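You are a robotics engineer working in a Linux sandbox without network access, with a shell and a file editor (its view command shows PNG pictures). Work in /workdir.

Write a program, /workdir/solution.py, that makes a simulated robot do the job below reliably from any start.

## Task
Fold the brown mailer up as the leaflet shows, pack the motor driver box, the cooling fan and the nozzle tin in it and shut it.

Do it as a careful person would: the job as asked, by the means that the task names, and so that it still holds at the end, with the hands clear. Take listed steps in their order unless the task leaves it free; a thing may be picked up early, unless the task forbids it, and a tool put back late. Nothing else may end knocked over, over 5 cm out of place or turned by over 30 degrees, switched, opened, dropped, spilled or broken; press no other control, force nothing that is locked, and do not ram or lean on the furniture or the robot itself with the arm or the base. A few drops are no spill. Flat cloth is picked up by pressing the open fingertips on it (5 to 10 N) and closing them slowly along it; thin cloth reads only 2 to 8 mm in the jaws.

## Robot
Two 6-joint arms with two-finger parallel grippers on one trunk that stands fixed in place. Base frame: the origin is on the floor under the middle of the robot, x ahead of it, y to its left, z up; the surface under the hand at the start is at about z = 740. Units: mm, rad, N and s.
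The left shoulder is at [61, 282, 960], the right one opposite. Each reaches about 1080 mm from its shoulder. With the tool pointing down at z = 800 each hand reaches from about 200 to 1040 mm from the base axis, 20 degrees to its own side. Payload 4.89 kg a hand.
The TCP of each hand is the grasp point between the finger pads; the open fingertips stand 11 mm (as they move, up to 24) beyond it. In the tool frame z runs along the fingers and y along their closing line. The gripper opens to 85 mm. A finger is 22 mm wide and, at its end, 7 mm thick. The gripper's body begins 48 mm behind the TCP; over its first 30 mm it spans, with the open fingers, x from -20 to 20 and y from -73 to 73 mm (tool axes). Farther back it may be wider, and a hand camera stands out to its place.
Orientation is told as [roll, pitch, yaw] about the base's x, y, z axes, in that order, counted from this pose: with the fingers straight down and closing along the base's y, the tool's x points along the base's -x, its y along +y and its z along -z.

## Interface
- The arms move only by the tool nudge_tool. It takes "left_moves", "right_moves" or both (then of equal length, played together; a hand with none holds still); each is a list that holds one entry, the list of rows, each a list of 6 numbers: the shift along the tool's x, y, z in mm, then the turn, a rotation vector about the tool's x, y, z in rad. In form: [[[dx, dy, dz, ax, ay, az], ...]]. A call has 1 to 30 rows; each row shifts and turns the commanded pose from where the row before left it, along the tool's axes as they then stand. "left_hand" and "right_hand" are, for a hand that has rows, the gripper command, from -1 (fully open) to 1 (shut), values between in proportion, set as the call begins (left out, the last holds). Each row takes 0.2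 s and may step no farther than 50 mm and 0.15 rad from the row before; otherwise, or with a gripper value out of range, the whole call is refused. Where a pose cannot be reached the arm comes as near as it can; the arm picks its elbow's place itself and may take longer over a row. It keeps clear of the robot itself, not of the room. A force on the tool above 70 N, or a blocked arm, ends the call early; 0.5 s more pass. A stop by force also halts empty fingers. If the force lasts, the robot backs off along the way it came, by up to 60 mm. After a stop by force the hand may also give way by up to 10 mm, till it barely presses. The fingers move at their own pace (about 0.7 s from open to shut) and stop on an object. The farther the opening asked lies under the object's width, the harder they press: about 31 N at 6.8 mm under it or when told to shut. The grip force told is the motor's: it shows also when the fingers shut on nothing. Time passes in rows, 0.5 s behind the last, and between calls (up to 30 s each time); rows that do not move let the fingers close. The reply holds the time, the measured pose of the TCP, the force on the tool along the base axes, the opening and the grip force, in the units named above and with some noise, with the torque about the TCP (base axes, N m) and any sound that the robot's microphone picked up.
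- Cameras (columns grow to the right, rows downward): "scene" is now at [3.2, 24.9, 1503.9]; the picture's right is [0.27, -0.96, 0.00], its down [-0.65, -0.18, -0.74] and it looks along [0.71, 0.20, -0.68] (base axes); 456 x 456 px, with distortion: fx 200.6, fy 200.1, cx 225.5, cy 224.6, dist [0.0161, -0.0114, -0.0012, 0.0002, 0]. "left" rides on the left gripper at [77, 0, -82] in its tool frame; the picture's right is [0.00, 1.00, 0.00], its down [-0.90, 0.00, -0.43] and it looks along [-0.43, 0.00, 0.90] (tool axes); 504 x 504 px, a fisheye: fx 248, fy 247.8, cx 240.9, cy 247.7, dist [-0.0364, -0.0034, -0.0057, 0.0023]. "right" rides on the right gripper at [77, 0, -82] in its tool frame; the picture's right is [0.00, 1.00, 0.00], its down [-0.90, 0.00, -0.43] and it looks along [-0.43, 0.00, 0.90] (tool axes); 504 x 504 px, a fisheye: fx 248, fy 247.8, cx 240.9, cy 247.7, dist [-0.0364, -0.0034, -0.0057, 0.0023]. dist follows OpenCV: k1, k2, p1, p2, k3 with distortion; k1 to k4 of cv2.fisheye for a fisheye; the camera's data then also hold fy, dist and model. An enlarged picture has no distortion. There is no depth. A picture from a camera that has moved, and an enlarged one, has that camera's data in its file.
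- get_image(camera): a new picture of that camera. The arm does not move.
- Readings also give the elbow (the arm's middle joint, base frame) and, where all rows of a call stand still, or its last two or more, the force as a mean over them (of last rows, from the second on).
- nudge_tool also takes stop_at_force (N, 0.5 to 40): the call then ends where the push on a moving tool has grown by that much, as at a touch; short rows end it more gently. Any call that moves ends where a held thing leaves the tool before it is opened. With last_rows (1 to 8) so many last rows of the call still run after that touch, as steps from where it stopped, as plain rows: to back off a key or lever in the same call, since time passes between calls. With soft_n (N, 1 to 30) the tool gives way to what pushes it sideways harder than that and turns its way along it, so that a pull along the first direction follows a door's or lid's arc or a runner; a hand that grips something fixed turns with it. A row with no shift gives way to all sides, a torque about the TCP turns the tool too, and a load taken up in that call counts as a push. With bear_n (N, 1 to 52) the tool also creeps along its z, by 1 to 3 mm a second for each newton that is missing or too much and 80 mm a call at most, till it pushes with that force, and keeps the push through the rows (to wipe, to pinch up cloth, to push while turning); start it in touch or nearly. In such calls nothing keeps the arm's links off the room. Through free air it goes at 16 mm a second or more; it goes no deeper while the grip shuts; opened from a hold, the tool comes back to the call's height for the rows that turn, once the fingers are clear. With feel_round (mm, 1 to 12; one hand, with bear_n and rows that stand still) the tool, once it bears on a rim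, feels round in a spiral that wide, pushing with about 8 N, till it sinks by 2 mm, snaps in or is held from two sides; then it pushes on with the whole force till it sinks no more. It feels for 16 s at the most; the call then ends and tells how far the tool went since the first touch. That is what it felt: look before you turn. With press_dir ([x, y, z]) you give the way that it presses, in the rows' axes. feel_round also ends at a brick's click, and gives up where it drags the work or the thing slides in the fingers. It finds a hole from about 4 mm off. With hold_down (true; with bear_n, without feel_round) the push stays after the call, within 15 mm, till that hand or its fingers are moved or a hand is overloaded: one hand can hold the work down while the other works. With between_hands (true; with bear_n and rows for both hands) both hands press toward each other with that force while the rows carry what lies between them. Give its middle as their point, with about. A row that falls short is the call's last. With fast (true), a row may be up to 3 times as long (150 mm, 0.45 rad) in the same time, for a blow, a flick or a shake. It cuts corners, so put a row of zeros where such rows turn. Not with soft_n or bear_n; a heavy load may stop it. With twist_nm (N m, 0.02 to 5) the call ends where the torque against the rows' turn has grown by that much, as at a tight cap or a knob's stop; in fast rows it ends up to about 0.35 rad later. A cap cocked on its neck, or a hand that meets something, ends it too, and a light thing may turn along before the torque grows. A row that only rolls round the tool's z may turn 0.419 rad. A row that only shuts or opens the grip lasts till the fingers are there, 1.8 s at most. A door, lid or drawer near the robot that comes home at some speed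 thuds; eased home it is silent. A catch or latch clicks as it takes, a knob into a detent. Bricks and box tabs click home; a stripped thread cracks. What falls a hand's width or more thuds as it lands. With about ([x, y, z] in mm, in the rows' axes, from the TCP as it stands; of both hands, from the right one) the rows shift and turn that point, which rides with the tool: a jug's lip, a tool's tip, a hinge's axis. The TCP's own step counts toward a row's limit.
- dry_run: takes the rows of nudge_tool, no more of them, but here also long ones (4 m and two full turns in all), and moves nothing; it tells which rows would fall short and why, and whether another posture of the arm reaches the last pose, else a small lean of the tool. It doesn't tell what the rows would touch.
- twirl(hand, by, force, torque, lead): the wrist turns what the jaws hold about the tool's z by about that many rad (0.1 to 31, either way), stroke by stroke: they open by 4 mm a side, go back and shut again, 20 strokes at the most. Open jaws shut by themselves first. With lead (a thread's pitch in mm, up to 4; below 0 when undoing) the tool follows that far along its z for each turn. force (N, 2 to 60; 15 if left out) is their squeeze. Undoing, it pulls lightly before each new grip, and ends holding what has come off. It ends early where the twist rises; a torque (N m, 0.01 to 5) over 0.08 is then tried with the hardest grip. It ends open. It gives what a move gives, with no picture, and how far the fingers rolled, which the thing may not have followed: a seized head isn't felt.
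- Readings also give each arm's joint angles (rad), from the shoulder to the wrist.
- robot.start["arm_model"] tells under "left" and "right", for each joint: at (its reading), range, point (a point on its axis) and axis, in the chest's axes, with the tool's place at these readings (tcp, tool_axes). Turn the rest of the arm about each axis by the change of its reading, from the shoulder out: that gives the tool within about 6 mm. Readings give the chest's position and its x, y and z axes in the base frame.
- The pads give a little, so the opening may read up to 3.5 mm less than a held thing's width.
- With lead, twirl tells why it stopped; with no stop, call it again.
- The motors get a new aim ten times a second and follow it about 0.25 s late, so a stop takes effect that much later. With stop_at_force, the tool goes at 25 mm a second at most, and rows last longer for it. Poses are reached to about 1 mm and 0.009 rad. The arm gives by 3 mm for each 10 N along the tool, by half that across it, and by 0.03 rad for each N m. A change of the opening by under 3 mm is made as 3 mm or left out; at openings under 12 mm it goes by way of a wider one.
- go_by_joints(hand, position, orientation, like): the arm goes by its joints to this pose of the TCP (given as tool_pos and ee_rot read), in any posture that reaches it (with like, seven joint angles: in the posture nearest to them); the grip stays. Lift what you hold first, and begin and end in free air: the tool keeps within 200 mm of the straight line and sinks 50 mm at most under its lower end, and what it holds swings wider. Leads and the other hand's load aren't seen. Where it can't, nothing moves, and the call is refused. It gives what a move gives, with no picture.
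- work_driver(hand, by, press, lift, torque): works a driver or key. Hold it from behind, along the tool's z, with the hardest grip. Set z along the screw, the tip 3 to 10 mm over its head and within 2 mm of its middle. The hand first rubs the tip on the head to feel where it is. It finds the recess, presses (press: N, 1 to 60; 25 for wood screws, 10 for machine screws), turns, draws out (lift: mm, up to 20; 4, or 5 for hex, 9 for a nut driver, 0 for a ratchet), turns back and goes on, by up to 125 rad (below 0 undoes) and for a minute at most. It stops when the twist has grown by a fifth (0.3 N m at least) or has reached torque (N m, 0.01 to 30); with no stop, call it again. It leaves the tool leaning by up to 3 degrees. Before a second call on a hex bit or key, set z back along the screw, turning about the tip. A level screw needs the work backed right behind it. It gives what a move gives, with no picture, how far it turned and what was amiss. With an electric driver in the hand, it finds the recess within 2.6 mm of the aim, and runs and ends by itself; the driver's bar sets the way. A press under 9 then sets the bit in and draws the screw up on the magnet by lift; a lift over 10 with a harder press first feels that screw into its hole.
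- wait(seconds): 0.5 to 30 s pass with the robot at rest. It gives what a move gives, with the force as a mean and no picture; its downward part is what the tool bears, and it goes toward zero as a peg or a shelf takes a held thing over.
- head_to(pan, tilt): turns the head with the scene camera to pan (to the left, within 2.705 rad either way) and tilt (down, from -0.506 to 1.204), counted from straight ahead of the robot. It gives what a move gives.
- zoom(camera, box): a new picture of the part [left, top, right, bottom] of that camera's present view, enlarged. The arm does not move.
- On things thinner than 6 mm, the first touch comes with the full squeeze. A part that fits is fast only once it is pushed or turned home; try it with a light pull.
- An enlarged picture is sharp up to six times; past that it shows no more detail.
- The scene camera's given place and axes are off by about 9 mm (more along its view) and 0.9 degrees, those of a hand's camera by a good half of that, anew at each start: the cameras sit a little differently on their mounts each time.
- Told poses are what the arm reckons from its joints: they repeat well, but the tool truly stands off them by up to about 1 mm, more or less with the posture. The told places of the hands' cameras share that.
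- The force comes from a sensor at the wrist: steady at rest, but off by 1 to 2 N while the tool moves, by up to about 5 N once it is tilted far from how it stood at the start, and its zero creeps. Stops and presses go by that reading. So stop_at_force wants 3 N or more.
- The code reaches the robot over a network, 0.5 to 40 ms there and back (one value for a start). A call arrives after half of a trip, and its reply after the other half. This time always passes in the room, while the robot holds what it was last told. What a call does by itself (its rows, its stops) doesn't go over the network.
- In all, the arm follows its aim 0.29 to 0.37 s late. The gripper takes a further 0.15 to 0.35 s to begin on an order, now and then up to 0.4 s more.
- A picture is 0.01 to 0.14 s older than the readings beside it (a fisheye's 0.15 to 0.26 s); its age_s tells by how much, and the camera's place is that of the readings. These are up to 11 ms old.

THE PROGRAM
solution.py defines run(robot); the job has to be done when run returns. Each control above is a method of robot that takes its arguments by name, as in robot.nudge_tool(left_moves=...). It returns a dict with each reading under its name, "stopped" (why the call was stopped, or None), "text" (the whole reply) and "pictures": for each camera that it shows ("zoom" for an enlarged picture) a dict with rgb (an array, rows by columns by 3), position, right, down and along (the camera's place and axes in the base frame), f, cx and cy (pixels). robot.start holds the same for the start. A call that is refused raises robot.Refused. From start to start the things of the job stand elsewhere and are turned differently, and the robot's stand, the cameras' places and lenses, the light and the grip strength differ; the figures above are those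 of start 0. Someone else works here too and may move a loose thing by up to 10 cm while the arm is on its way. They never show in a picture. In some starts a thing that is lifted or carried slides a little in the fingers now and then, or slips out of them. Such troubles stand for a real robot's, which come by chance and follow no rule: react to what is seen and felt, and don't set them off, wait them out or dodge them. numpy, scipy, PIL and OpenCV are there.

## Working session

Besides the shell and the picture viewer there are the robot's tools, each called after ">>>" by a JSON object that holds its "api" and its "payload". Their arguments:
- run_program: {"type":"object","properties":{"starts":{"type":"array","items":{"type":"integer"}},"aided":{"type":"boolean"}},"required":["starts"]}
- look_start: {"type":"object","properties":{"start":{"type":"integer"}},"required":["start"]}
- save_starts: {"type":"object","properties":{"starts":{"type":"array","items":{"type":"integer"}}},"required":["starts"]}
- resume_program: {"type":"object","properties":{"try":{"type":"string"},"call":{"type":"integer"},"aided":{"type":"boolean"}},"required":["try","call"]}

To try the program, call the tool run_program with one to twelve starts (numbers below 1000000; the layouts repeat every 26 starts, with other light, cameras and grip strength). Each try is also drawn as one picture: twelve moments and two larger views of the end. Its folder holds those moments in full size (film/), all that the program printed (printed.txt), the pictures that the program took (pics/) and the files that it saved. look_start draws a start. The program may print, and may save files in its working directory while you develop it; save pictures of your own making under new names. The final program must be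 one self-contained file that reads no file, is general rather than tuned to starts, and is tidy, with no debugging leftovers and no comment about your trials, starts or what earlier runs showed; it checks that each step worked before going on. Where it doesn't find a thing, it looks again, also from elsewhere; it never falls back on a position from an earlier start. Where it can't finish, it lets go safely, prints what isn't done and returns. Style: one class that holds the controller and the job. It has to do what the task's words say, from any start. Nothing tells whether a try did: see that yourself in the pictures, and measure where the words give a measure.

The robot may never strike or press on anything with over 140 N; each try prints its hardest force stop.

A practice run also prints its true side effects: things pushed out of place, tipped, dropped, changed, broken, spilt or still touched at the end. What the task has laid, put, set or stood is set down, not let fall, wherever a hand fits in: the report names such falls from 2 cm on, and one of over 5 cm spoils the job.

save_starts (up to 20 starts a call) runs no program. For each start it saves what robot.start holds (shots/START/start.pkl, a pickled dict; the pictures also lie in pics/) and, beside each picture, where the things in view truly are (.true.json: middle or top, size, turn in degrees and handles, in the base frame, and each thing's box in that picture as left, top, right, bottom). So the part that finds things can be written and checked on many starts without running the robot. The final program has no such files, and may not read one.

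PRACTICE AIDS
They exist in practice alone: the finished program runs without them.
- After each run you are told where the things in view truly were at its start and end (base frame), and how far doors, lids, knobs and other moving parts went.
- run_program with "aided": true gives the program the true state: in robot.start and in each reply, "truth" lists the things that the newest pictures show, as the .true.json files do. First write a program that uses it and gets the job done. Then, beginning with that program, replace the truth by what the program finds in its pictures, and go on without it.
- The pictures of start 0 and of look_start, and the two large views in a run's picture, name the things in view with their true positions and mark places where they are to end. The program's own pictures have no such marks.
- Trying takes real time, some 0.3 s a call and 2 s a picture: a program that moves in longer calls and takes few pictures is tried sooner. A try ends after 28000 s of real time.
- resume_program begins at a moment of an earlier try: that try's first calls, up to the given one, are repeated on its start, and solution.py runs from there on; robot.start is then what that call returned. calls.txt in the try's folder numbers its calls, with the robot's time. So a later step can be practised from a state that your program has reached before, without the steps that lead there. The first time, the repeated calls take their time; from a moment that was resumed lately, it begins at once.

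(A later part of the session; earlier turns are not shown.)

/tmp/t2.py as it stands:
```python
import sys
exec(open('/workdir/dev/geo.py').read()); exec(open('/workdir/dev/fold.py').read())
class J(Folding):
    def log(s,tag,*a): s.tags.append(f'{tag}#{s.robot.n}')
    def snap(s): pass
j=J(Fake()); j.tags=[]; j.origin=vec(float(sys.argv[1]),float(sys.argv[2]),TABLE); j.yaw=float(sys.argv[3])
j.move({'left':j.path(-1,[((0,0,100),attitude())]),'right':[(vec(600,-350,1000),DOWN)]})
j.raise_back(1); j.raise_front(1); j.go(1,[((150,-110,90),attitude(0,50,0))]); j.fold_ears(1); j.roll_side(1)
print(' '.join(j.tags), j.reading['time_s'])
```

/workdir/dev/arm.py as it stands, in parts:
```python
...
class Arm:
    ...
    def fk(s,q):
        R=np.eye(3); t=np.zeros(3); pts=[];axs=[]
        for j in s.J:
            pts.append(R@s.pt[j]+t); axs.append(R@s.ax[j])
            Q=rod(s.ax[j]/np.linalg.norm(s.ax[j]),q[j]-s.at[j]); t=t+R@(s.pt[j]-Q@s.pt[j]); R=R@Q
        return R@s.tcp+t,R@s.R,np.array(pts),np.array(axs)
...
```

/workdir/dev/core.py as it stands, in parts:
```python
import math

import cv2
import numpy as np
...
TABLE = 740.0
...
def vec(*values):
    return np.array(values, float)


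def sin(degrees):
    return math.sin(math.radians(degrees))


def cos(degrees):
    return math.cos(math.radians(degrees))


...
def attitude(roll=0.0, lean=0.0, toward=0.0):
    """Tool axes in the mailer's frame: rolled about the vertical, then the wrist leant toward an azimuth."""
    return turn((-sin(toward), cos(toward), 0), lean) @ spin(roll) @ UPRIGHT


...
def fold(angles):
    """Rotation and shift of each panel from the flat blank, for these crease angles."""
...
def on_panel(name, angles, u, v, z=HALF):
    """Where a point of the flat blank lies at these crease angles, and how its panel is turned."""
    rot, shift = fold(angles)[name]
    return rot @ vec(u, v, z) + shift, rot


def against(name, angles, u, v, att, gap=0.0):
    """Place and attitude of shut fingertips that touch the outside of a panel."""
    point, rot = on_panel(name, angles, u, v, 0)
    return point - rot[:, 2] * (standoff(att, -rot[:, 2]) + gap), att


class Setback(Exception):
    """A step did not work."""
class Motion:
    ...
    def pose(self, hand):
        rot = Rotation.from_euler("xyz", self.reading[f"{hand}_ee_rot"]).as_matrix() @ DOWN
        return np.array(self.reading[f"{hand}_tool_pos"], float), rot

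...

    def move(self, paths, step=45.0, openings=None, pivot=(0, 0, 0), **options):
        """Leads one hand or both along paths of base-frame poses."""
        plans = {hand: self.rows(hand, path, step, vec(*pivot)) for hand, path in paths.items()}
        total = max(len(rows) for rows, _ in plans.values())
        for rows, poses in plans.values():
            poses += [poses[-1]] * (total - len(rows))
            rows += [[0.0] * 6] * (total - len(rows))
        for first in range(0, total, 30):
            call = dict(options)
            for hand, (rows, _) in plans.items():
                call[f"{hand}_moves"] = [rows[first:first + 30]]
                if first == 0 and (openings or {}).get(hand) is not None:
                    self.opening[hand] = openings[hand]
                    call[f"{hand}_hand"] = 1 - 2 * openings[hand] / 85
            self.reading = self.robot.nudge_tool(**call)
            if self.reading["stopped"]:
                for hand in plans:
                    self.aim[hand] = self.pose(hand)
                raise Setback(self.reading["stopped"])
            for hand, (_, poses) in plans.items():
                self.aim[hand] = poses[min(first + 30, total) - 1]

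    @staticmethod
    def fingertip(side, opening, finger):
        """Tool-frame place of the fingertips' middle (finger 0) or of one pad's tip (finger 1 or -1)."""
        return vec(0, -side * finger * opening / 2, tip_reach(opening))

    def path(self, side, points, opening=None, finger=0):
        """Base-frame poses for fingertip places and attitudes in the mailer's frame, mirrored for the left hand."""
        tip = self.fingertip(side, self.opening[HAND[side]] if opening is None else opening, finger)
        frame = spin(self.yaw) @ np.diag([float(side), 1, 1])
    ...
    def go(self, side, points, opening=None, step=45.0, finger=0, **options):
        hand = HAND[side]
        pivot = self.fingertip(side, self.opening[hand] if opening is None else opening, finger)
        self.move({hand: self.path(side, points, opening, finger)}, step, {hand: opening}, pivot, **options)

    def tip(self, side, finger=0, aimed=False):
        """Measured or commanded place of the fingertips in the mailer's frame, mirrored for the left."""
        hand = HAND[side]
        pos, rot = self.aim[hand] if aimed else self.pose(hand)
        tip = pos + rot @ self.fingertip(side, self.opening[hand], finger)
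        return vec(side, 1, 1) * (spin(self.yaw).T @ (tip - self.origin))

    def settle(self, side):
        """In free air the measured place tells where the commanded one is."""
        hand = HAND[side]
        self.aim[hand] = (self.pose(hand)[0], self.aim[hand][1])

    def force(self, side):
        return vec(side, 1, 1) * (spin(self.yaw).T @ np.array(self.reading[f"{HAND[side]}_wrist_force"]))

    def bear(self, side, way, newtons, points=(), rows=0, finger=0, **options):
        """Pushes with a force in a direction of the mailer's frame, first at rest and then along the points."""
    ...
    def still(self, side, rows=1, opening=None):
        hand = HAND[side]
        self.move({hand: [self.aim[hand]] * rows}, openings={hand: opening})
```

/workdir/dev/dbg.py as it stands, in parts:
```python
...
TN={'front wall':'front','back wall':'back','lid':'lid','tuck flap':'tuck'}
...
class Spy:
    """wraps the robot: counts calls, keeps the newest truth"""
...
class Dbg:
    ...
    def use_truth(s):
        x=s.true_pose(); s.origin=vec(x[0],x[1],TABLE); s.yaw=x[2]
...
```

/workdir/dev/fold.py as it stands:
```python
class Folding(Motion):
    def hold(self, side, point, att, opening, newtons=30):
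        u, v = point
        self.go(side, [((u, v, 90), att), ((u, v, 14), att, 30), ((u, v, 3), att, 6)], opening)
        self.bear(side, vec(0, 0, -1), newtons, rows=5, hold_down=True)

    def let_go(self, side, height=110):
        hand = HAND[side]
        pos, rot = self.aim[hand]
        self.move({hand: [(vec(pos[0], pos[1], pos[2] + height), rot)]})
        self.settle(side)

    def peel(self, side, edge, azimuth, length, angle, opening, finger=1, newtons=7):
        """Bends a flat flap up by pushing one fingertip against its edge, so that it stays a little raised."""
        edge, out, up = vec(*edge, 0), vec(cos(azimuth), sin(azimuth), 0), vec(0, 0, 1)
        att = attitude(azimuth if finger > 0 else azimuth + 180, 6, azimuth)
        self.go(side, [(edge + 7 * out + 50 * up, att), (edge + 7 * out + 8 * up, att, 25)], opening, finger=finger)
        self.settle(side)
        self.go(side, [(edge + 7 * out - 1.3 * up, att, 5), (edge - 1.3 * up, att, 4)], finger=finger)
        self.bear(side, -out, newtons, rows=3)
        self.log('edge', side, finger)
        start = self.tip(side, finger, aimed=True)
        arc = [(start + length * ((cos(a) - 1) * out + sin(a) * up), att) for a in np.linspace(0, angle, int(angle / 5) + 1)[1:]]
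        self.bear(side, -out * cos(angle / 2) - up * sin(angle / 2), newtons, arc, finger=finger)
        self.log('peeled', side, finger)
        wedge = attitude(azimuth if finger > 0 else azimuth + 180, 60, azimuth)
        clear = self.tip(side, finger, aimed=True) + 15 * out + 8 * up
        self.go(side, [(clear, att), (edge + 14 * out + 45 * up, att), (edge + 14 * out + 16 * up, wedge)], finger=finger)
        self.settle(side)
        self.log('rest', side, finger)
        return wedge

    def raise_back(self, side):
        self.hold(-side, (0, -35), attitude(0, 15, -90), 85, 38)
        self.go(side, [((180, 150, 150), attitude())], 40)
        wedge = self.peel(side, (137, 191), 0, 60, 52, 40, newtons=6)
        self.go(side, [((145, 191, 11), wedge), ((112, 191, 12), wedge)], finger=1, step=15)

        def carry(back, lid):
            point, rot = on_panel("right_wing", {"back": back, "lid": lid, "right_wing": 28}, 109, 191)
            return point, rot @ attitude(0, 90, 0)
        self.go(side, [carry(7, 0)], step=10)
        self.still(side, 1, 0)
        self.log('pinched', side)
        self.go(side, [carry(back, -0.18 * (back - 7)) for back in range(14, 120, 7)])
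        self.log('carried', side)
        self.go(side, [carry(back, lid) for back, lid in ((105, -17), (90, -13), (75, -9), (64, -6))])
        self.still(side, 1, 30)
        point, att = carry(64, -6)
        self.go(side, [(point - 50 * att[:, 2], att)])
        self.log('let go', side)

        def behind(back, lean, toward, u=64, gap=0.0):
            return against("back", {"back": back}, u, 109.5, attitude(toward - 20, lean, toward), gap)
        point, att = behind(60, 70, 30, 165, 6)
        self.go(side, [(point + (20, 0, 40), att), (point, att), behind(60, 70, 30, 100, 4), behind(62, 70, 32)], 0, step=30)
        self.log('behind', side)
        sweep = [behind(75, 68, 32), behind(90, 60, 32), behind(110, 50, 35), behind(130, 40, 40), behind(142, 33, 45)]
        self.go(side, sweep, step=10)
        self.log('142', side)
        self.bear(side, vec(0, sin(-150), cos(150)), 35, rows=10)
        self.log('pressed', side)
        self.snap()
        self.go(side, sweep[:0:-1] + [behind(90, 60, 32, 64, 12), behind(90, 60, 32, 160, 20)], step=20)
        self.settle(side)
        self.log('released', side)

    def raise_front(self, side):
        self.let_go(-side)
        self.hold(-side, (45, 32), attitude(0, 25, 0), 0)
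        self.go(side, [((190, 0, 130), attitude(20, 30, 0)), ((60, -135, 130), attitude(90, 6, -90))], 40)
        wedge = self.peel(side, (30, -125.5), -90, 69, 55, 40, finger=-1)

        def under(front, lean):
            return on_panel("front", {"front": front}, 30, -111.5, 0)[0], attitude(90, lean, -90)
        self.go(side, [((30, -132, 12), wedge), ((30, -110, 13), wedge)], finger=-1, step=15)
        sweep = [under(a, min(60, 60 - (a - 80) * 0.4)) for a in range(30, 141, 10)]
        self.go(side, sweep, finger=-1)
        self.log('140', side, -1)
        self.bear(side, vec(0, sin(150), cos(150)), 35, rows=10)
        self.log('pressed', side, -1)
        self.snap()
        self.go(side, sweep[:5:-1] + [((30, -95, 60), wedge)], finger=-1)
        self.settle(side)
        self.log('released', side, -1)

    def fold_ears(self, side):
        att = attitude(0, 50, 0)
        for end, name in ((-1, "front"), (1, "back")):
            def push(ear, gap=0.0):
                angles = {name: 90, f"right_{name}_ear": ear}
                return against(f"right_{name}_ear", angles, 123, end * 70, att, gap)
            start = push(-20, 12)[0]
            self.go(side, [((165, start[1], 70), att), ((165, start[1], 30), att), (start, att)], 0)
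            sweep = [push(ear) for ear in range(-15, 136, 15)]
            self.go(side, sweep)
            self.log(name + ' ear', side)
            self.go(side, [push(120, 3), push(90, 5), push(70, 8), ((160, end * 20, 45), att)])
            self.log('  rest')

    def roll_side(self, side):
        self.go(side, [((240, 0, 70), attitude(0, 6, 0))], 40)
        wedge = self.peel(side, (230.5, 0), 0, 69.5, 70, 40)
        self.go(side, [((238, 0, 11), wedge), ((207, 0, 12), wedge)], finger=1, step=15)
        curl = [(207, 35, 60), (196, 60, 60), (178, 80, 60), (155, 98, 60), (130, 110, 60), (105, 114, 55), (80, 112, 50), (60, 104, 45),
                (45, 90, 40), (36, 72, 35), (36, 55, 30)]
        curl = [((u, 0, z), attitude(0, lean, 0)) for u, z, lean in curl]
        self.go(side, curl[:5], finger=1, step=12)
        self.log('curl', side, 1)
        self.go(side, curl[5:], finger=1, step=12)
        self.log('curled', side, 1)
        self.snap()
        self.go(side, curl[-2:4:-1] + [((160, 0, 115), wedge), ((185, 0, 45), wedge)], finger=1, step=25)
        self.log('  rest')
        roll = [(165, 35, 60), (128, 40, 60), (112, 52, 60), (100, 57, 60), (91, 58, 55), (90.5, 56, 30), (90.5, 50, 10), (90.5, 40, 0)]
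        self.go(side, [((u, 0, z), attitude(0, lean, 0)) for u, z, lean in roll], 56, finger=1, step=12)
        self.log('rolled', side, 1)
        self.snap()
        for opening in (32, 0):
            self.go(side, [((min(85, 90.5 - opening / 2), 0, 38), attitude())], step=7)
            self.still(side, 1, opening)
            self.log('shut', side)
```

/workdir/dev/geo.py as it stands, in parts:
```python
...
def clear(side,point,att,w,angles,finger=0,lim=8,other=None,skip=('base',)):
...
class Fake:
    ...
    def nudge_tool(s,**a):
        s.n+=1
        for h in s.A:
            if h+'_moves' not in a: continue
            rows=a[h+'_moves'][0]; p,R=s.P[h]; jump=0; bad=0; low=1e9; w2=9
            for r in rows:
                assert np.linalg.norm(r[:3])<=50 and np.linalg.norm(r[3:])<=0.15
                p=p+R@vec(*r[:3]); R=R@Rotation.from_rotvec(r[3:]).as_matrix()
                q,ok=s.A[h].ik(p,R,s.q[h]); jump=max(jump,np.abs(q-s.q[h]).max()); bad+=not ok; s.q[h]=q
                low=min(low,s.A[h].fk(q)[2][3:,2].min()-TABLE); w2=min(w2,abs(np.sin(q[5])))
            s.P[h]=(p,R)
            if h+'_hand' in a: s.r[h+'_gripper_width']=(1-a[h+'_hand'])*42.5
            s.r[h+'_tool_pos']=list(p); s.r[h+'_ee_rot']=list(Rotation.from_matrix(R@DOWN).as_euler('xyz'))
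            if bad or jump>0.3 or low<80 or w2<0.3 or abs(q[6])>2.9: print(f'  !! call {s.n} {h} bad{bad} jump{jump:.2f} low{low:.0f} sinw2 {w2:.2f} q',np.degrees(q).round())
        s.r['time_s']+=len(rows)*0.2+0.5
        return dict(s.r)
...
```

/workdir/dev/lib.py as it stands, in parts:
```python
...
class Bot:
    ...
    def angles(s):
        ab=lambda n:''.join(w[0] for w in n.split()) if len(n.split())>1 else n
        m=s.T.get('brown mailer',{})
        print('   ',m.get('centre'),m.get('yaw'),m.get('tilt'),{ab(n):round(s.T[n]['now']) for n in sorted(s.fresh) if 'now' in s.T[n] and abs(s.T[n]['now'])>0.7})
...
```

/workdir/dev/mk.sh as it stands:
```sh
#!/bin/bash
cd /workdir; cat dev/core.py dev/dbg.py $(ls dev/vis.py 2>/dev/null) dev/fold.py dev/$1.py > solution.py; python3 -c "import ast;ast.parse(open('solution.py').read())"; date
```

```bash
cd /workdir && python3 - <<'EOF'
s=open('dev/fold.py').read()
a=s.index('    def raise_back('); b=s.index('    def raise_front(')
s=s[:a]+'''    def raise_back(self, side):
        self.hold(-side, (0, -35), attitude(0, 15, -90), 85, 38)
        self.go(side, [((180, 150, 150), attitude())], 40)
        self.peel(side, (137, 191), 0, 60, 62, 40, newtons=6)

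        def stick(lean, toward):
            return attitude(toward - 90, lean, toward)
        self.go(side, [((160, 185, 50), attitude(-20, 20, 0)), ((160, 185, 35), stick(62, 10))], 0)
        self.settle(side)
        self.go(side, [((150, 185, 10), stick(62, 10)), ((116, 185, 10), stick(62, 10))], step=15)
        self.log('under wing', side)
        self.go(side, [((108, 178, 55), stick(66, 15)), ((64, 165, 62), stick(68, 20))], step=12)
        self.log('under lid', side)
        self.go(side, [((64, 135, 90), stick(68, 28)), ((64, 105, 105), stick(66, 33)), ((64, 85, 105), stick(64, 35))], step=12)
        self.log('lid up', side)

        def behind(back, lean, toward, u=64, gap=0.0):
            return against("back", {"back": back}, u, 109.5, stick(lean, toward), gap)
        sweep = [behind(80, 62, 38), behind(95, 58, 40), behind(110, 54, 42), behind(128, 48, 45), behind(142, 42, 50)]
        self.go(side, sweep[:1], step=12)
        self.log('80', side)
        self.go(side, sweep[1:], step=10)
        self.log('142', side)
        self.bear(side, vec(0, -sin(150), cos(150)), 35, rows=10)
        self.log('pressed', side)
        self.snap()
        self.go(side, sweep[:0:-1] + [behind(90, 60, 35, 64, 12), behind(90, 60, 30, 160, 16)], step=20)
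        self.settle(side)
        self.log('released', side)

'''+s[b:]
a=s.index('        wedge = attitude(azimuth'); b=s.index('    def raise_back(')
s=s[:a]+'''        self.go(side, [(self.tip(side, finger, aimed=True) + 15 * out + 8 * up, att), (edge + 14 * out + 55 * up, att)], finger=finger)
        self.settle(side)
        self.log('rest', side, finger)

'''+s[b:]
s=s.replace("wedge = self.peel(side, (30, -125.5), -90, 69, 55, 40, finger=-1)","self.peel(side, (30, -125.5), -90, 69, 55, 40, finger=-1)\n        wedge = attitude(90, 60, -90)")
s=s.replace("[((30, -132, 12), wedge),","[((30, -139, 25), wedge), ((30, -132, 12), wedge),")
s=s.replace("wedge = self.peel(side, (230.5, 0), 0, 69.5, 70, 40)","self.peel(side, (230.5, 0), 0, 69.5, 70, 40)\n        wedge = attitude(0, 60, 0)")
s=s.replace("[((238, 0, 11), wedge),","[((244, 0, 25), wedge), ((238, 0, 11), wedge),")
open('dev/fold.py','w').write(s)
s=open('dev/geo.py').read()
s=s.replace("low=min(low,s.A[h].fk(q)[2][3:,2].min()-TABLE)","J=s.A[h].fk(q)[2][3:]; low=min([low]+[z-TABLE for x,y,z in J if x>540])")
open('dev/geo.py','w').write(s)
EOF
python3 /tmp/t2.py 706 23 -100; cat > /tmp/t1.py <<'EOF'
exec(open('/workdir/dev/geo.py').read())
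hold=(-1,(0,-35,3),attitude(0,15,-90),85)
st=lambda l,t:attitude(t-90,l,t)
print(clear(1,(116,185,10),st(62,10),0,dict(right_wing=28),lim=8))
for b,l,lean,tw in ((80,0,62,38),(95,0,58,40),(110,-10,54,42),(128,-30,48,45),(142,-45,42,50),(152,-57,42,50)):
    A=dict(back=b,lid=l,right_wing=28,right_back_ear=0 if b<122 else -(b-122)*1.3)
    att=st(lean,tw); p,_=against('back',A,64,109.5,att)
    print(b,p,clear(1,p,att,0,A,lim=12,other=hold),'| holder',clear(*hold,A,lim=10))
print('front')
hold=(-1,(45,32,3),attitude(0,25,0),0)
for f in (30,60,90,120,140,152):
    A=dict(back=88,lid=-28,front=f,right_wing=28,right_back_ear=-19,left_back_ear=-19)
    p=on_panel('front',A,30,-111.5,0)[0]; att=attitude(90,min(60,60-(min(f,140)-80)*.4),-90)
    print(f,p,clear(1,p,att,40,A,-1,lim=12,other=hold),'| holder',clear(*hold,A,lim=10))
EOF
python3 /tmp/t1.py
```

```text
edge#7 peeled#8 rest#9 under wing#11 under lid#12 lid up#13 80#14 142#15 pressed#16 released#17 edge#24 peeled#25 rest#26 140#28 pressed#29 released#30 front ear#33   rest#34 back ear#36   rest#37 edge#41 peeled#42 rest#43 curl#45 curled#46   rest#47 rolled#48 shut#50 shut#52 104.2
rw:pad0,backing1 TABLE:pad2,backing7
80 [64.  77.1 51.6] back:pad2,backing0 lid:pad5,backing5 rbe:backing6 rw:pad8,backing8 other:pad98 | holder front:pad10 TABLE:pad1,backing8
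95 [64. 61. 55.] back:pad1,backing0 lid:pad5,backing4 rbe:backing6 rw:pad10,backing7 other:pad82 | holder front:pad10 TABLE:pad1,backing8
110 [64.  44.5 53.4] back:pad0,backing0 lid:pad4,backing3 rbe:pad10,backing5 rw:pad11,backing6 other:pad66 | holder front:pad10 TABLE:pad1,backing8
128 [64.  28.2 46.6] back:pad0,backing2 lid:pad5,backing4 rbe:pad9,backing5 rw:backing7 other:pad49 | holder front:pad10 TABLE:pad1,backing8
142 [64.  17.9 38.1] back:pad0,backing4 lid:pad6,backing6 rbe:pad9,backing5 rw:backing8 other:pad39 | holder front:pad10 lid:box0 tuck:box5 TABLE:pad1,backing8
152 [64.  12.3 31.2] back:pad0,backing4 lid:pad7,backing7 tuck:camera11 rbe:pad8,backing6,follower7,knuckle9 rw:backing9 other:pad34 | holder front:pad10 lid:box0 tuck:box0 TABLE:pad1,backing8
front
30 [  30.  -104.8   27.7] front:pad0,backing6 other:link93 | holder back:link5,body10 lid:link6,box0 lbe:link6 lw:link8,body4,box0 TABLE:pad0,backing4
60 [ 30.  -85.2  48.3] front:pad0,backing9 other:link86 | holder back:link5,body10 lid:link6,box0 lbe:link6 lw:link8,body4,box0 TABLE:pad0,backing4
90 [ 30.  -57.9  56.4] front:pad0,backing9 other:pad73 | holder back:link5,body10 lid:link6,box0 lbe:link6 lw:link8,body4,box0 TABLE:pad0,backing4
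120 [ 30.  -30.2  49.7] front:pad0,backing9 other:pad53 | holder back:link5,body10 lid:link6,box0 lbe:link6 lw:link8,body4,box0 TABLE:pad0,backing4
140 [ 30.  -15.3  37.8] front:pad0,backing7 other:link40 | holder back:link5,body10 lid:link6,box0 lbe:link6 lw:link8,body4,box0 TABLE:pad0,backing4
152 [30.  -8.6 28.5] front:pad0,backing5 other:link40 | holder front:link8 back:link5,body10 lid:link6,box0 lbe:link6 lw:link8,body4,box0 TABLE:pad0,backing4
```

```bash
cd /workdir && sed -i 's/self.hold(-side, (45, 32), attitude(0, 25, 0), 0)/self.hold(-side, (45, 29), attitude(0, 25, -15), 0)/' dev/fold.py && dev/mk.sh e9
```

```text
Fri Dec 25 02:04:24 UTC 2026
```

>>> {"api": "run_program", "payload": {"starts": [4], "aided": true}}

```text
start 4: the program ran to its end; ended at 66 s after 32 calls; force stops 0; side effects: mailer is still touched; picture: runs/020_start4/film.png
truly, at the start (base frame, mm): brown mailer middle [706.0, 23.0, 741.0], turned -100.0 degrees; motor driver box middle [717.0, 391.0, 748.0], turned 156.0 degrees; brown mailer inside top [710.0, 23.0, 743.0], turned -100.0 degrees; cooling fan middle [757.0, -275.0, 748.0], turned 152.0 degrees; nozzle tin middle [921.0, -249.0, 748.0], turned 77.0 degrees; brown mailer left front ear middle [637.0, 147.0, 741.0], turned to -0.0 degrees (shut 90.0, open 0.0); brown mailer right inner wall middle [671.0, -172.0, 741.0], turned to 0.0 degrees (shut 90.0, open 0.0); brown mailer front wall middle [617.0, 39.0, 741.0], turned to 0.0 degrees (shut 90.0, open 0.0); brown mailer right wall top middle [677.0, -135.0, 741.0], turned to 0.0 degrees (shut 90.0, open 0.0); brown mailer left outer wall middle [728.0, 144.0, 741.0], turned to -0.0 degrees (shut 90.0, open 0.0); brown mailer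 left wall top middle [734.0, 182.0, 741.0], turned to 0.0 degrees (shut 90.0, open 0.0); brown mailer left inner wall middle [741.0, 218.0, 741.0], turned to 0.0 degrees (shut 90.0, open 0.0); brown mailer right outer wall middle [684.0, -98.0, 741.0], turned to -0.0 degrees (shut 90.0, open 0.0); brown mailer right front ear middle [598.0, -69.0, 741.0], turned to -0.0 degrees (shut 90.0, open 0.0); brown mailer right back ear middle [774.0, -101.0, 741.0], turned to 0.0 degrees (shut 90.0, open 0.0); brown mailer left back ear middle [814.0, 116.0, 741.0], turned to 0.0 degrees (shut 90.0, open 0.0)
truly, at the end (base frame, mm): brown mailer middle [709.0, 23.0, 741.0], turned -99.0 degrees; motor driver box middle [717.0, 391.0, 748.0], turned 156.0 degrees; brown mailer inside top [713.0, 23.0, 743.0], turned -99.0 degrees; cooling fan middle [757.0, -275.0, 748.0], turned 152.0 degrees; nozzle tin middle [921.0, -249.0, 748.0], turned 77.0 degrees; brown mailer left outer wall middle [728.0, 145.0, 742.0], turned to 0.1 degrees (shut 90.0, open 0.0); brown mailer back wall middle [799.0, 8.0, 741.0], turned to 0.0 degrees (shut 90.0, open 0.0); brown mailer left back ear middle [815.0, 117.0, 742.0], turned to 0.0 degrees (shut 90.0, open 0.0); brown mailer front wall middle [619.0, 38.0, 742.0], turned to 0.5 degrees (shut 90.0, open 0.0); brown mailer left wall top middle [735.0, 182.0, 742.0], turned to -0.0 degrees (shut 90.0, open 0.0); brown mailer right front ear middle [602.0, -71.0, 742.0], turned to 0.1 degrees (shut 90.0, open 0.0); brown mailer left front ear middle [638.0, 146.0, 742.0], turned to 0.0 degrees (shut 90.0, open 0.0); brown mailer left inner wall middle [741.0, 219.0, 742.0], turned to -0.0 degrees (shut 90.0, open 0.0); brown mailer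 left lid wing middle [903.0, 95.0, 742.0], turned to 0.0 degrees (shut 90.0, open 0.0); brown mailer lid middle [887.0, -6.0, 742.0], turned to -0.0 degrees (shut 90.0, open 0.0); brown mailer right outer wall middle [689.0, -98.0, 742.0], turned to 0.2 degrees (shut 90.0, open 0.0)
truly, parts that move: brown mailer left front ear turns from 90 (shut) to 0 (open) degrees: -0 at the start, -0 to -0 on the way, 0 at the end; brown mailer right inner wall turns from 90 (shut) to 0 (open) degrees: 0 at the start, 0 to 0 on the way, -0 at the end; brown mailer front wall turns from 90 (shut) to 0 (open) degrees: 0 at the start, 0 to 0.5 on the way, 0.5 at the end; brown mailer right wall top turns from 90 (shut) to 0 (open) degrees: 0 at the start, 0 to 0 on the way, -0 at the end; brown mailer left outer wall turns from 90 (shut) to 0 (open) degrees: -0 at the start, -0 to 0.1 on the way, 0.1 at the end; brown mailer left wall top turns from 90 (shut) to 0 (open) degrees: 0 at the start, 0 to 0 on the way, -0 at the end; brown mailer left inner wall turns from 90 (shut) to 0 (open) degrees: 0 at the start, 0 to 0 on the way, -0 at the end; brown mailer right outer wall turns from 90 (shut) to 0 (open) degrees: -0 at the start, -0 to 0.2 on the way, 0.2 at the end
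edge #7 t14 tip[136.2 191.2   0.8] F[ 3.2 -0.7  4.2] w40 off[0.  0.5 0.1] 
peeled #8 t17 tip[104.9 191.   52.3] F[3.5 1.  1.3] w40 off[-0.9  1.   0.4] rw=57
rest #9 t18 tip[151.7 190.8  55.1] F[ 0.3  0.2 -0.1] w40 off[-0.9  1.   0.4] rw=25
under wing #11 t23 tip[116.2 184.4  10.2] F[ 3.4 -1.1  0.9] w0 off[-0.9  1.   0.4] rw=29
under lid #12 t25 tip[ 63.7 164.4  62.2] F[ 3.5 -1.2  0.8] w0 off[-0.9  1.   0.4] rw=102
lid up #13 t27 tip[ 64.5  84.8 104.8] F[ 2.1 -1.3  0.5] w0 off[-0.9  1.   0.4] rw=51
80 #14 t29 tip[63.8 76.7 51.2] F[ 1.7 -1.8  1.1] w0 off[-0.7  1.   0.5] rw=51
142 #15 t31 tip[63.3 17.3 37.7] F[ 0.9 -0.5  0.1] w0 off[-0.6  1.   0.4] rw=51
pressed #16 t34 tip[63.6  1.6 10.2] F[-1.7 12.9 32.7] w0 off[-0.6  1.   0.4] 
released #18 t37 tip[160.4  80.4  48.4] F[ 1.7 -1.6  0.6] w0 off[-0.4  1.1  0.4] rw=51
edge #25 t52 tip[  29.9 -124.2    0.8] F[ 0.7 -2.4  4.3] w40 off[-0.5  1.1  0.4] 
peeled #26 t54 tip[ 30.9 -77.1  46.3] F[0.5 0.5 0.4] w40 off[-0.5  2.7  0.9] 
rest #27 t56 tip[  30.7 -141.9   55.1] F[ 0.5  0.4 -0.3] w40 off[-0.5  2.7  0.9] 
140 #29 t61 tip[ 29.6 -15.1  38.1] F[ 0.9 -0.3 -0.3] w40 off[-0.5  2.7  0.9] 
pressed #30 t64 tip[29.3 11.5 -6.9] F[ 1.5 -3.8  7.2] w42 off[-0.5  2.7  0.9] 
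released #32 t66 tip[ 29.4 -98.5  66.2] F[ 1.5 -0.6  0.3] w40 off[-0.5  2.7  0.9]
```

```bash
cd /workdir
python3 - <<'EOF'
s=open('dev/fold.py').read()
a=s.index('        self.bear(side, -out, newtons, rows=3)'); b=s.index("        self.log('peeled'")
s=s[:a]+'''        self.bear(side, -out, newtons, rows=5)
        self.log('edge', side, finger)
        start = self.tip(side, finger, aimed=True)
        steps = [1.5, 3, 5, 7.5, 10, 13, 16] + list(np.linspace(20, angle, int((angle - 20) / 4.5) + 1))
        arc = [(start + length * ((cos(a) - 1) * out + sin(a) * up), att) for a in steps]
        self.bear(side, -out * cos(angle / 2) - up * sin(angle / 2), newtons, arc, finger=finger)
'''+s[b:]
s=s.replace("finger=1, newtons=7)","finger=1, newtons=9)").replace("(edge - 1.3 * up, att, 4)","(edge - 1.5 * out - 1.3 * up, att, 4.5)")
a=s.index('        self.peel(side, (137, 191)'); b=s.index("        self.log('lid up'")
s=s[:a]+'''        self.peel(side, (137, 191), 0, 60, 52, 40, newtons=7)

        def carry(back, lid, u=109):
            point, rot = on_panel("right_wing", {"back": back, "lid": lid, "right_wing": 28}, u, 189)
            return point, rot @ attitude(20, 90, 20)
        wedge = carry(0, 0)[1]
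        self.go(side, [((150, 200, 30), wedge), ((145, 198, 12), wedge), ((112, 190, 13), wedge, 15)], finger=1)
        self.log('under wing', side, 1)
        self.go(side, [carry(6, 0)], step=10)
        self.still(side, 1, 0)
        self.log('pinched', side)
        self.go(side, [carry(back, -0.33 * (back - 6)) for back in range(12, 103, 6)])
        self.log('carried', side)
        self.go(side, [carry(back, lid) for back, lid in ((90, -27), (75, -20), (60, -15), (50, -12))])
        self.still(side, 1, 40)
        point, att = carry(50, -12)
        self.go(side, [(point - 50 * att[:, 2], att)])
        self.log('let go', side)

        def stick(lean, toward):
            return attitude(toward - 90, lean, toward)
        self.go(side, [((165, 160, 90), stick(64, 20)), ((160, 160, 35), stick(66, 20))], 0)
        self.settle(side)
        self.go(side, [((64, 150, 35), stick(66, 20))], step=25)
        self.log('under lid', side)
        self.go(side, [((64, 140, 70), stick(68, 24)), ((64, 112, 98), stick(66, 33)), ((64, 85, 105), stick(64, 35))], step=12)
'''+s[b:]
s=s.replace("self.hold(-side, (45, 29), attitude(0, 25, -15), 0)","self.hold(-side, (45, 29), attitude(0, 25, -15), 0, 42)")
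s=s.replace("85, 38)","85, 42)")
open('dev/fold.py','w').write(s)
EOF
sed -i 's/low<80/low<95/' dev/geo.py; python3 /tmp/t2.py 706 23 -100; dev/mk.sh e9
```

```text
edge#7 peeled#8 rest#9 under wing#10 pinched#12 carried#13 let go#16 under lid#18 lid up#19 80#20 142#21 pressed#22 released#23 edge#30 peeled#31 rest#32 140#34 pressed#35 released#36 front ear#39   rest#40 back ear#42   rest#43 edge#47 peeled#48 rest#49 curl#51 curled#52   rest#53 rolled#54 shut#56 shut#58 117.60000000000002
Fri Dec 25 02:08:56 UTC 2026
```

>>> {"api": "run_program", "payload": {"starts": [4], "aided": true}}

```text
start 4: the program ran to its end; ended at 78 s after 37 calls; force stops 1, the hardest at 70 N; side effects: mailer is still touched; mailer front is still touched; picture: runs/021_start4/film.png
truly, at the start (base frame, mm): brown mailer middle [706.0, 23.0, 741.0], turned -100.0 degrees; motor driver box middle [717.0, 391.0, 748.0], turned 156.0 degrees; brown mailer inside top [710.0, 23.0, 743.0], turned -100.0 degrees; cooling fan middle [757.0, -275.0, 748.0], turned 152.0 degrees; nozzle tin middle [921.0, -249.0, 748.0], turned 77.0 degrees; brown mailer left front ear middle [637.0, 147.0, 741.0], turned to -0.0 degrees (shut 90.0, open 0.0); brown mailer right inner wall middle [671.0, -172.0, 741.0], turned to 0.0 degrees (shut 90.0, open 0.0); brown mailer front wall middle [617.0, 39.0, 741.0], turned to 0.0 degrees (shut 90.0, open 0.0); brown mailer right wall top middle [677.0, -135.0, 741.0], turned to 0.0 degrees (shut 90.0, open 0.0); brown mailer left outer wall middle [728.0, 144.0, 741.0], turned to -0.0 degrees (shut 90.0, open 0.0); brown mailer left wall top middle [734.0, 182.0, 741.0], turned to 0.0 degrees (shut 90.0, open 0.0);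 brown mailer left inner wall middle [741.0, 218.0, 741.0], turned to 0.0 degrees (shut 90.0, open 0.0); brown mailer right outer wall middle [684.0, -98.0, 741.0], turned to -0.0 degrees (shut 90.0, open 0.0); brown mailer right front ear middle [598.0, -69.0, 741.0], turned to -0.0 degrees (shut 90.0, open 0.0); brown mailer right back ear middle [774.0, -101.0, 741.0], turned to 0.0 degrees (shut 90.0, open 0.0); brown mailer left back ear middle [814.0, 116.0, 741.0], turned to 0.0 degrees (shut 90.0, open 0.0)
truly, at the end (base frame, mm): brown mailer middle [718.0, 21.0, 741.0], turned -96.0 degrees; motor driver box middle [717.0, 391.0, 748.0], turned 156.0 degrees; brown mailer inside top [722.0, 20.0, 743.0], turned -96.0 degrees; cooling fan middle [757.0, -275.0, 748.0], turned 152.0 degrees; nozzle tin middle [933.0, -230.0, 748.0], turned 70.0 degrees; brown mailer front wall middle [687.0, 24.0, 764.0], turned to 138.2 degrees (shut 90.0, open 0.0); brown mailer back wall middle [785.0, 13.0, 774.0], turned to 71.8 degrees (shut 90.0, open 0.0); brown mailer left back ear middle [804.0, 120.0, 771.0], turned to -17.0 degrees (shut 90.0, open 0.0); brown mailer left outer wall middle [732.0, 143.0, 742.0], turned to 0.6 degrees (shut 90.0, open 0.0); brown mailer left front ear middle [696.0, 133.0, 767.0], turned to -9.2 degrees (shut 90.0, open 0.0); brown mailer right front ear middle [671.0, -85.0, 767.0], turned to -9.2 degrees (shut 90.0, open 0.0); brown mailer left wall top middle [736.0, 180.0, 742.0], turned to -0.2 degrees (shut 90.0, open 0.0); brown mailer right outer wall middle [704.0, -102.0, 742.0], turned to 0.5 degrees (shut 90.0, open 0.0); brown mailer right back ear middle [778.0, -96.0, 771.0], turned to -14.8 degrees (shut 90.0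, open 0.0); brown mailer left lid wing middle [846.0, 109.0, 845.0], turned to 0.0 degrees (shut 90.0, open 0.0); brown mailer lid middle [834.0, 7.0, 846.0], turned to -27.3 degrees (shut 90.0, open 0.0)
truly, parts that move: brown mailer left front ear turns from 90 (shut) to 0 (open) degrees: -0 at the start, -9.2 to 0.1 on the way, -9.2 at the end; brown mailer right inner wall turns from 90 (shut) to 0 (open) degrees: 0 at the start, 0 to 0 on the way, -0 at the end; brown mailer front wall turns from 90 (shut) to 0 (open) degrees: 0 at the start, 0 to 138.3 on the way, 138.2 at the end; brown mailer right wall top turns from 90 (shut) to 0 (open) degrees: 0 at the start, -0.1 to 0 on the way, -0.1 at the end; brown mailer left outer wall turns from 90 (shut) to 0 (open) degrees: -0 at the start, -0 to 0.6 on the way, 0.6 at the end; brown mailer left wall top turns from 90 (shut) to 0 (open) degrees: 0 at the start, -0.2 to 0 on the way, -0.2 at the end; brown mailer left inner wall turns from 90 (shut) to 0 (open) degrees: 0 at the start, 0 to 0 on the way, -0 at the end; brown mailer right outer wall turns from 90 (shut) to 0 (open) degrees: -0 at the start, -0 to 0.7 on the way, 0.5 at the end
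edge #7 t14 tip[135.5 192.3   0.7] F[5.7 0.3 4.7] w40 off[0.  0.5 0.1] 
peeled #8 t17 tip[112.2 192.5  46.9] F[4.8 2.6 2.4] w40 off[-0.9  0.8  0.4] rw=50
rest #9 t18 tip[151.  191.2  56. ] F[-0.   0.7  0.1] w40 off[-0.9  1.   0.4] rw=20
under wing #10 t21 tip[111.8 190.2  12.2] F[ 2.5 -1.5  0.2] w40 off[-0.7  1.   0.5] rw=21
pinched #12 t23 tip[104.5 187.   28.9] F[3.9 0.3 0. ] w3 off[-1.   1.4  0.7] back=4 lid=2 rw=28
carried #13 t27 tip[106.2  51.4 133.9] F[ 4.2  5.9 -1.7] w3 off[-0.3  1.3  0.4] back=98 lid=-25 rw=30
let go #16 t32 tip[145.9 141.8 132.7] F[ 2.  -0.4  0.1] w40 off[-0.8  1.4  0.6] back=39 rw=22
under lid #18 t38 tip[ 64.  149.3  35.7] F[ 2.1 -1.7  0.6] w0 off[-0.6  1.7  0.6] back=39 lid=-9 rw=22
lid up #19 t41 tip[ 64.7  83.8 106.4] F[ 2.3 -0.2 -0.1] w0 off[-0.4  1.7  0.6] back=84 lid=-4 rw=22
80 #20 t43 tip[64.2 76.4 52.5] F[2.7 0.1 0.9] w0 off[-0.4  1.9  0.4] back=81 lid=-7 rw=22
142 #21 t45 tip[65.  22.6 42.1] F[ 0.2 13.1  5.5] w0 off[-0.4  1.5  0.2] back=134 lid=-30 rw=22
pressed #22 t48 tip[65.2 12.9 30.3] F[ 3.1 11.5 26.8] w0 off[-0.2  1.5  0.1] back=153 lbe=-50 lid=-61 rbe=-46 rw=22
released #24 t51 tip[160.5  81.1  51.4] F[ 1.6 -0.9  0.1] w0 off[-0.3  1.6  0.1] back=75 lbe=-22 rbe=-15 rw=22
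edge #31 t66 tip[  29.6 -122.3    0.7] F[ 1.1 -8.8  6.8] w41 off[-0.3  1.8  0. ] back=75 lbe=-21 lid=-27
peeled #32 t69 tip[ 30.5 -90.2  54.9] F[ 0.1  0.6 -0.1] w40 off[-0.6  5.3  1. ] back=74 front=18 lbe=-20 lid=-27
rest #33 t70 tip[  29.9 -142.4   56.2] F[ 0.1  0.7 -0.1] w40 off[-0.7  5.3  1. ] back=74 front=18 lbe=-20 lid=-27 rbe=-15
140 #35 t76 tip[ 29.5 -15.1  39.2] F[-0.6 -2.2  2.6] w40 off[-0.7  5.3  1.1] back=74 front=134 lbe=-20 lid=-27 rbe=-15
SETBACK stopped in row 6 (left hand): the force on the tool passed its limit at 70 N (the readings are from after the stop); the commanded pose is now the measured one
end #36 t78 off[ 0.5 12.4  3.6] back=72 front=138 lbe=-17 lfe=-9 lid=-27 rbe=-15 rfe=-9
```

```bash
cd /workdir
python3 - <<'EOF'
s=open('dev/fold.py').read()
s=s.replace("steps = [1.5, 3, 5, 7.5, 10, 13, 16] + list(np.linspace(20, angle, int((angle - 20) / 4.5) + 1))","steps = [2, 5, 9, 14] + list(np.linspace(20, angle, int((angle - 20) / 6) + 1))")
s=s.replace("finger=1, newtons=9)","finger=1, newtons=8)")
s=s.replace("self.bear(side, vec(0, sin(150), cos(150)), 35, rows=10)","self.bear(side, vec(0, 0, -1), 42, rows=20)")
s=s.replace("30, -111.5, 0)[0]","30, -116.5, 0)[0]")
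s=s.replace("rows=5, hold_down=True)","rows=6, hold_down=True)\n        self.log('held', side)")
s=s.replace("        wedge = attitude(90, 60, -90)","        self.locate()\n        wedge = attitude(90, 60, -90)")
s=s.replace("        wedge = attitude(0, 60, 0)","        self.locate()\n        wedge = attitude(0, 60, 0)")
s=s.replace('''(1, "back")):\n''','''(1, "back")):\n            self.locate()\n            wall = self.angles.get(name, 85)\n\n''').replace("angles = {name: 90,","angles = {name: wall,")
open('dev/fold.py','w').write(s)
s=open('dev/dbg.py').read()
s=s.replace("    def log(","    def locate(s):\n        s.use_truth(); s.angles={TN[n]:t['now'] for n,t in s.robot.T.items() if n in TN}\n    def log(")
open('dev/dbg.py','w').write(s)
EOF
sed -i 's/    def snap(s): pass/    def snap(s): pass\n    def locate(s): s.angles={}/' /tmp/t2.py; cp /tmp/t2.py dev/ikcheck.py
cat > dev/e9.py <<'EOF'
class Job(Folding,Dbg): pass
def run(robot):
    j=Job(Spy(robot)); j.use_truth()
    try:
        j.raise_front(1)
        j.go(1,[((150,-110,90),attitude(0,50,0))]); j.fold_ears(1); j.snap()
        j.locate(); j.roll_side(1); j.snap()
    except Setback as e:
        print('SETBACK',str(e)[:200]); j.log('end'); j.snap()
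EOF
python3 dev/ikcheck.py 706 23 -100 | cut -c1-100; dev/mk.sh e9
```

```text
held#3 edge#7 peeled#8 rest#9 under wing#10 pinched#12 carried#13 let go#16 under lid#18 lid up#19 8
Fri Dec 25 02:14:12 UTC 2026
```

>>> {"api": "resume_program", "payload": {"try": "021_start4", "call": 24, "aided": true}}

```text
start 4: the program ran to its end; ended at 81 s after 16 calls; force stops 0; side effects: mailer is still touched; mailer front is still touched; picture: runs/022_start4/film.png
truly, at the start (base frame, mm): brown mailer middle [706.0, 23.0, 741.0], turned -100.0 degrees; motor driver box middle [717.0, 391.0, 748.0], turned 156.0 degrees; brown mailer inside top [710.0, 23.0, 743.0], turned -100.0 degrees; cooling fan middle [757.0, -275.0, 748.0], turned 152.0 degrees; nozzle tin middle [921.0, -249.0, 748.0], turned 77.0 degrees; brown mailer left front ear middle [637.0, 147.0, 741.0], turned to -0.0 degrees (shut 90.0, open 0.0); brown mailer right inner wall middle [671.0, -172.0, 741.0], turned to 0.0 degrees (shut 90.0, open 0.0); brown mailer front wall middle [617.0, 39.0, 741.0], turned to 0.0 degrees (shut 90.0, open 0.0); brown mailer right wall top middle [677.0, -135.0, 741.0], turned to 0.0 degrees (shut 90.0, open 0.0); brown mailer left outer wall middle [728.0, 144.0, 741.0], turned to -0.0 degrees (shut 90.0, open 0.0); brown mailer left wall top middle [734.0, 182.0, 741.0], turned to 0.0 degrees (shut 90.0, open 0.0); brown mailer left inner wall middle [741.0, 218.0, 741.0], turned to 0.0 degrees (shut 90.0, open 0.0); brown mailer right outer wall middle [684.0, -98.0, 741.0], turned to -0.0 degrees (shut 90.0, open 0.0); brown mailer right front ear middle [598.0, -69.0, 741.0], turned to -0.0 degrees (shut 90.0, open 0.0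); brown mailer right back ear middle [774.0, -101.0, 741.0], turned to 0.0 degrees (shut 90.0, open 0.0); brown mailer left back ear middle [814.0, 116.0, 741.0], turned to 0.0 degrees (shut 90.0, open 0.0)
truly, at the end (base frame, mm): brown mailer middle [712.0, 22.0, 741.0], turned -99.0 degrees; motor driver box middle [717.0, 391.0, 748.0], turned 156.0 degrees; brown mailer inside top [716.0, 22.0, 743.0], turned -99.0 degrees; cooling fan middle [757.0, -275.0, 748.0], turned 152.0 degrees; nozzle tin middle [933.0, -230.0, 748.0], turned 70.0 degrees; brown mailer front wall middle [677.0, 28.0, 769.0], turned to 127.5 degrees (shut 90.0, open 0.0); brown mailer back wall middle [777.0, 12.0, 775.0], turned to 74.3 degrees (shut 90.0, open 0.0); brown mailer left back ear middle [801.0, 119.0, 771.0], turned to -20.1 degrees (shut 90.0, open 0.0); brown mailer left outer wall middle [731.0, 144.0, 742.0], turned to 0.1 degrees (shut 90.0, open 0.0); brown mailer left front ear middle [689.0, 137.0, 770.0], turned to -10.2 degrees (shut 90.0, open 0.0); brown mailer right front ear middle [657.0, -80.0, 770.0], turned to -10.2 degrees (shut 90.0, open 0.0); brown mailer left wall top middle [736.0, 181.0, 742.0], turned to -0.0 degrees (shut 90.0, open 0.0); brown mailer right outer wall middle [694.0, -99.0, 742.0], turned to 0.1 degrees (shut 90.0, open 0.0); brown mailer right back ear middle [767.0, -96.0, 772.0], turned to -14.6 degrees (shut 90.0, open 0.0); brown mailer left lid wing middle [839.0, 107.0, 848.0], turned to 0.0 degrees (shut 90.0, open 0.0); brown mailer lid middle [824.0, 6.0, 848.0], turned to -27.2 degrees (shut 90.0, open 0.0)
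truly, parts that move: brown mailer left front ear turns from 90 (shut) to 0 (open) degrees: -0 at the start, -26.3 to 0.1 on the way, -10.2 at the end; brown mailer right inner wall turns from 90 (shut) to 0 (open) degrees: 0 at the start, 0 to 0 on the way, -0 at the end; brown mailer front wall turns from 90 (shut) to 0 (open) degrees: 0 at the start, 0 to 146.2 on the way, 127.5 at the end; brown mailer right wall top turns from 90 (shut) to 0 (open) degrees: 0 at the start, -0.1 to 0 on the way, -0.1 at the end; brown mailer left outer wall turns from 90 (shut) to 0 (open) degrees: -0 at the start, -0 to 0.5 on the way, 0.1 at the end; brown mailer left wall top turns from 90 (shut) to 0 (open) degrees: 0 at the start, 0 to 0 on the way, -0 at the end; brown mailer left inner wall turns from 90 (shut) to 0 (open) degrees: 0 at the start, 0 to 0 on the way, -0 at the end; brown mailer right outer wall turns from 90 (shut) to 0 (open) degrees: -0 at the start, -0 to 0.5 on the way, 0.1 at the end
held #3 t56 tip[44.9 28.5  3.3] F[  3.  -10.3  42.5] w0 off[ 0. -0.  0.] back=75 lbe=-21 rbe=-15 rw=22
edge #7 t66 tip[  30.2 -124.2    0.8] F[-0.6 -6.4  4.5] w41 off[ 0.1  0.2 -0.1] back=75 lbe=-21 lid=-27
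peeled #8 t68 tip[ 30.5 -91.8  55.2] F[ 0.  -0.2  0.1] w40 off[-0.3  3.6  0.9] back=74 front=17 lbe=-20 lid=-27
rest #9 t70 tip[  30.1 -141.4   57.3] F[0.1 1.  0.2] w40 off[-0.4  3.5  0.8] back=74 front=17 lbe=-20 lid=-27 rbe=-15
140 #11 t75 tip[ 30.  -13.7  41.7] F[ 2.3 -4.8  3.3] w40 off[0.  0.  0.1] back=74 front=138 lbe=-20 lfe=-5 lid=-27 rbe=-15 rfe=-5
pressed #12 t80 tip[ 29.6 -13.   -1.7] F[ 7.3 -2.8 41.4] w46 off[0.3 1.1 0.7] back=74 front=146 lbe=-20 lfe=-26 lid=-27 rbe=-15 rfe=-26
SETBACK stopped in row 4 (right hand): the held thing left the tool; the commanded pose is now the measured one
end #15 t81 off[0.3 1.1 0.7] back=74 front=127 lbe=-20 lfe=-10 lid=-27 rbe=-15 rfe=-10
```

```bash
cd /workdir
python3 - <<'EOF'
s=open('dev/fold.py').read()
a=s.index('    def hold('); b=s.index('    def let_go(')
s=s[:a]+'''    def hold(self, side, point, att, opening, newtons=40):
        """Presses the blank on the table, without a sideways push that would make it creep."""
        u, v = point
        self.go(side, [((u, v, 90), att), ((u, v, 16), att, 30), ((u, v, 8), att, 8)], opening)
        unloaded = self.force(side)
        self.go(side, [((u, v, 2), att, 6)])
        self.bear(side, vec(0, 0, -1), newtons, rows=5, hold_down=True)
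        ease = 0.25 * (self.force(side) - unloaded) * (1, 1, 0)
        self.log('pressing', side)
        self.bear(side, vec(0, 0, -1), newtons, [(self.tip(side, aimed=True) + ease, att)] * 3, hold_down=True)
        self.log('held', side)

'''+s[b:]
a=s.index('        sweep = [under(a'); b=s.index("        self.settle(side)\n        self.log('released', side, -1)")
s=s[:a]+'''        self.go(side, [under(a, 60) for a in range(30, 111, 10)] + [((30, -110, 62), wedge)], finger=-1)
        self.log('110', side, -1)

        def push(front, lean, gap=0.0):
            return against("front", {"front": front}, 30, -116.5, attitude(90, lean, -90), gap)
        self.go(side, [push(55, 60, 15)], 0)
        sweep = [push(a, 60 - (a - 60) * 0.5) for a in range(60, 141, 10)]
        self.go(side, sweep)
        self.log('140', side)
        self.bear(side, vec(0, 0, -1), 42, rows=20)
        self.log('pressed', side)
        self.snap()
        self.go(side, sweep[:2:-1] + [push(80, 50, 15)])
'''+s[b:]
open('dev/fold.py','w').write(s)
s=open('dev/core.py').read()
a=s.index('    def move(self'); b=s.index('    @staticmethod')
s=s[:a]+'''    def move(self, paths, step=45.0, openings=None, pivot=(0, 0, 0), carrying=False, **options):
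        """Leads one hand or both along paths of base-frame poses."""
        plans = {hand: self.rows(hand, path, step, vec(*pivot)) for hand, path in paths.items()}
        total = max(len(rows) for rows, _ in plans.values())
        for rows, poses in plans.values():
            poses += [poses[-1]] * (total - len(rows))
            rows += [[0.0] * 6] * (total - len(rows))
        for first in range(0, total, 30):
            call = dict(options)
            for hand, (rows, _) in plans.items():
                call[f"{hand}_moves"] = [rows[first:first + 30]]
                if first == 0 and (openings or {}).get(hand) is not None:
                    self.opening[hand] = openings[hand]
                    call[f"{hand}_hand"] = 1 - 2 * openings[hand] / 85
            self.reading = self.robot.nudge_tool(**call)
            stopped = self.reading["stopped"]
            for hand, (_, poses) in plans.items():
                self.aim[hand] = self.pose(hand) if stopped else poses[min(first + 30, total) - 1]
            if stopped and (carrying or "left the tool" not in stopped):
                raise Setback(stopped)
            if stopped:
                row = re.search(r"row (\\d+)", stopped)
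                done = min(first + (int(row.group(1)) if row else 1), total) - 1
                return self.move({hand: poses[done:] for hand, (_, poses) in plans.items()}, 49, None, pivot, **options)

'''+s[b:]
s=s.replace('import math\n','import math\nimport re\n')
open('dev/core.py','w').write(s)
EOF
python3 dev/ikcheck.py 706 23 -100 | cut -c1-100; dev/mk.sh e9
```

```text
pressing#4 held#5 edge#9 peeled#10 rest#11 under wing#12 pinched#14 carried#15 let go#18 under lid#2
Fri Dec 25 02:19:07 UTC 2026
```

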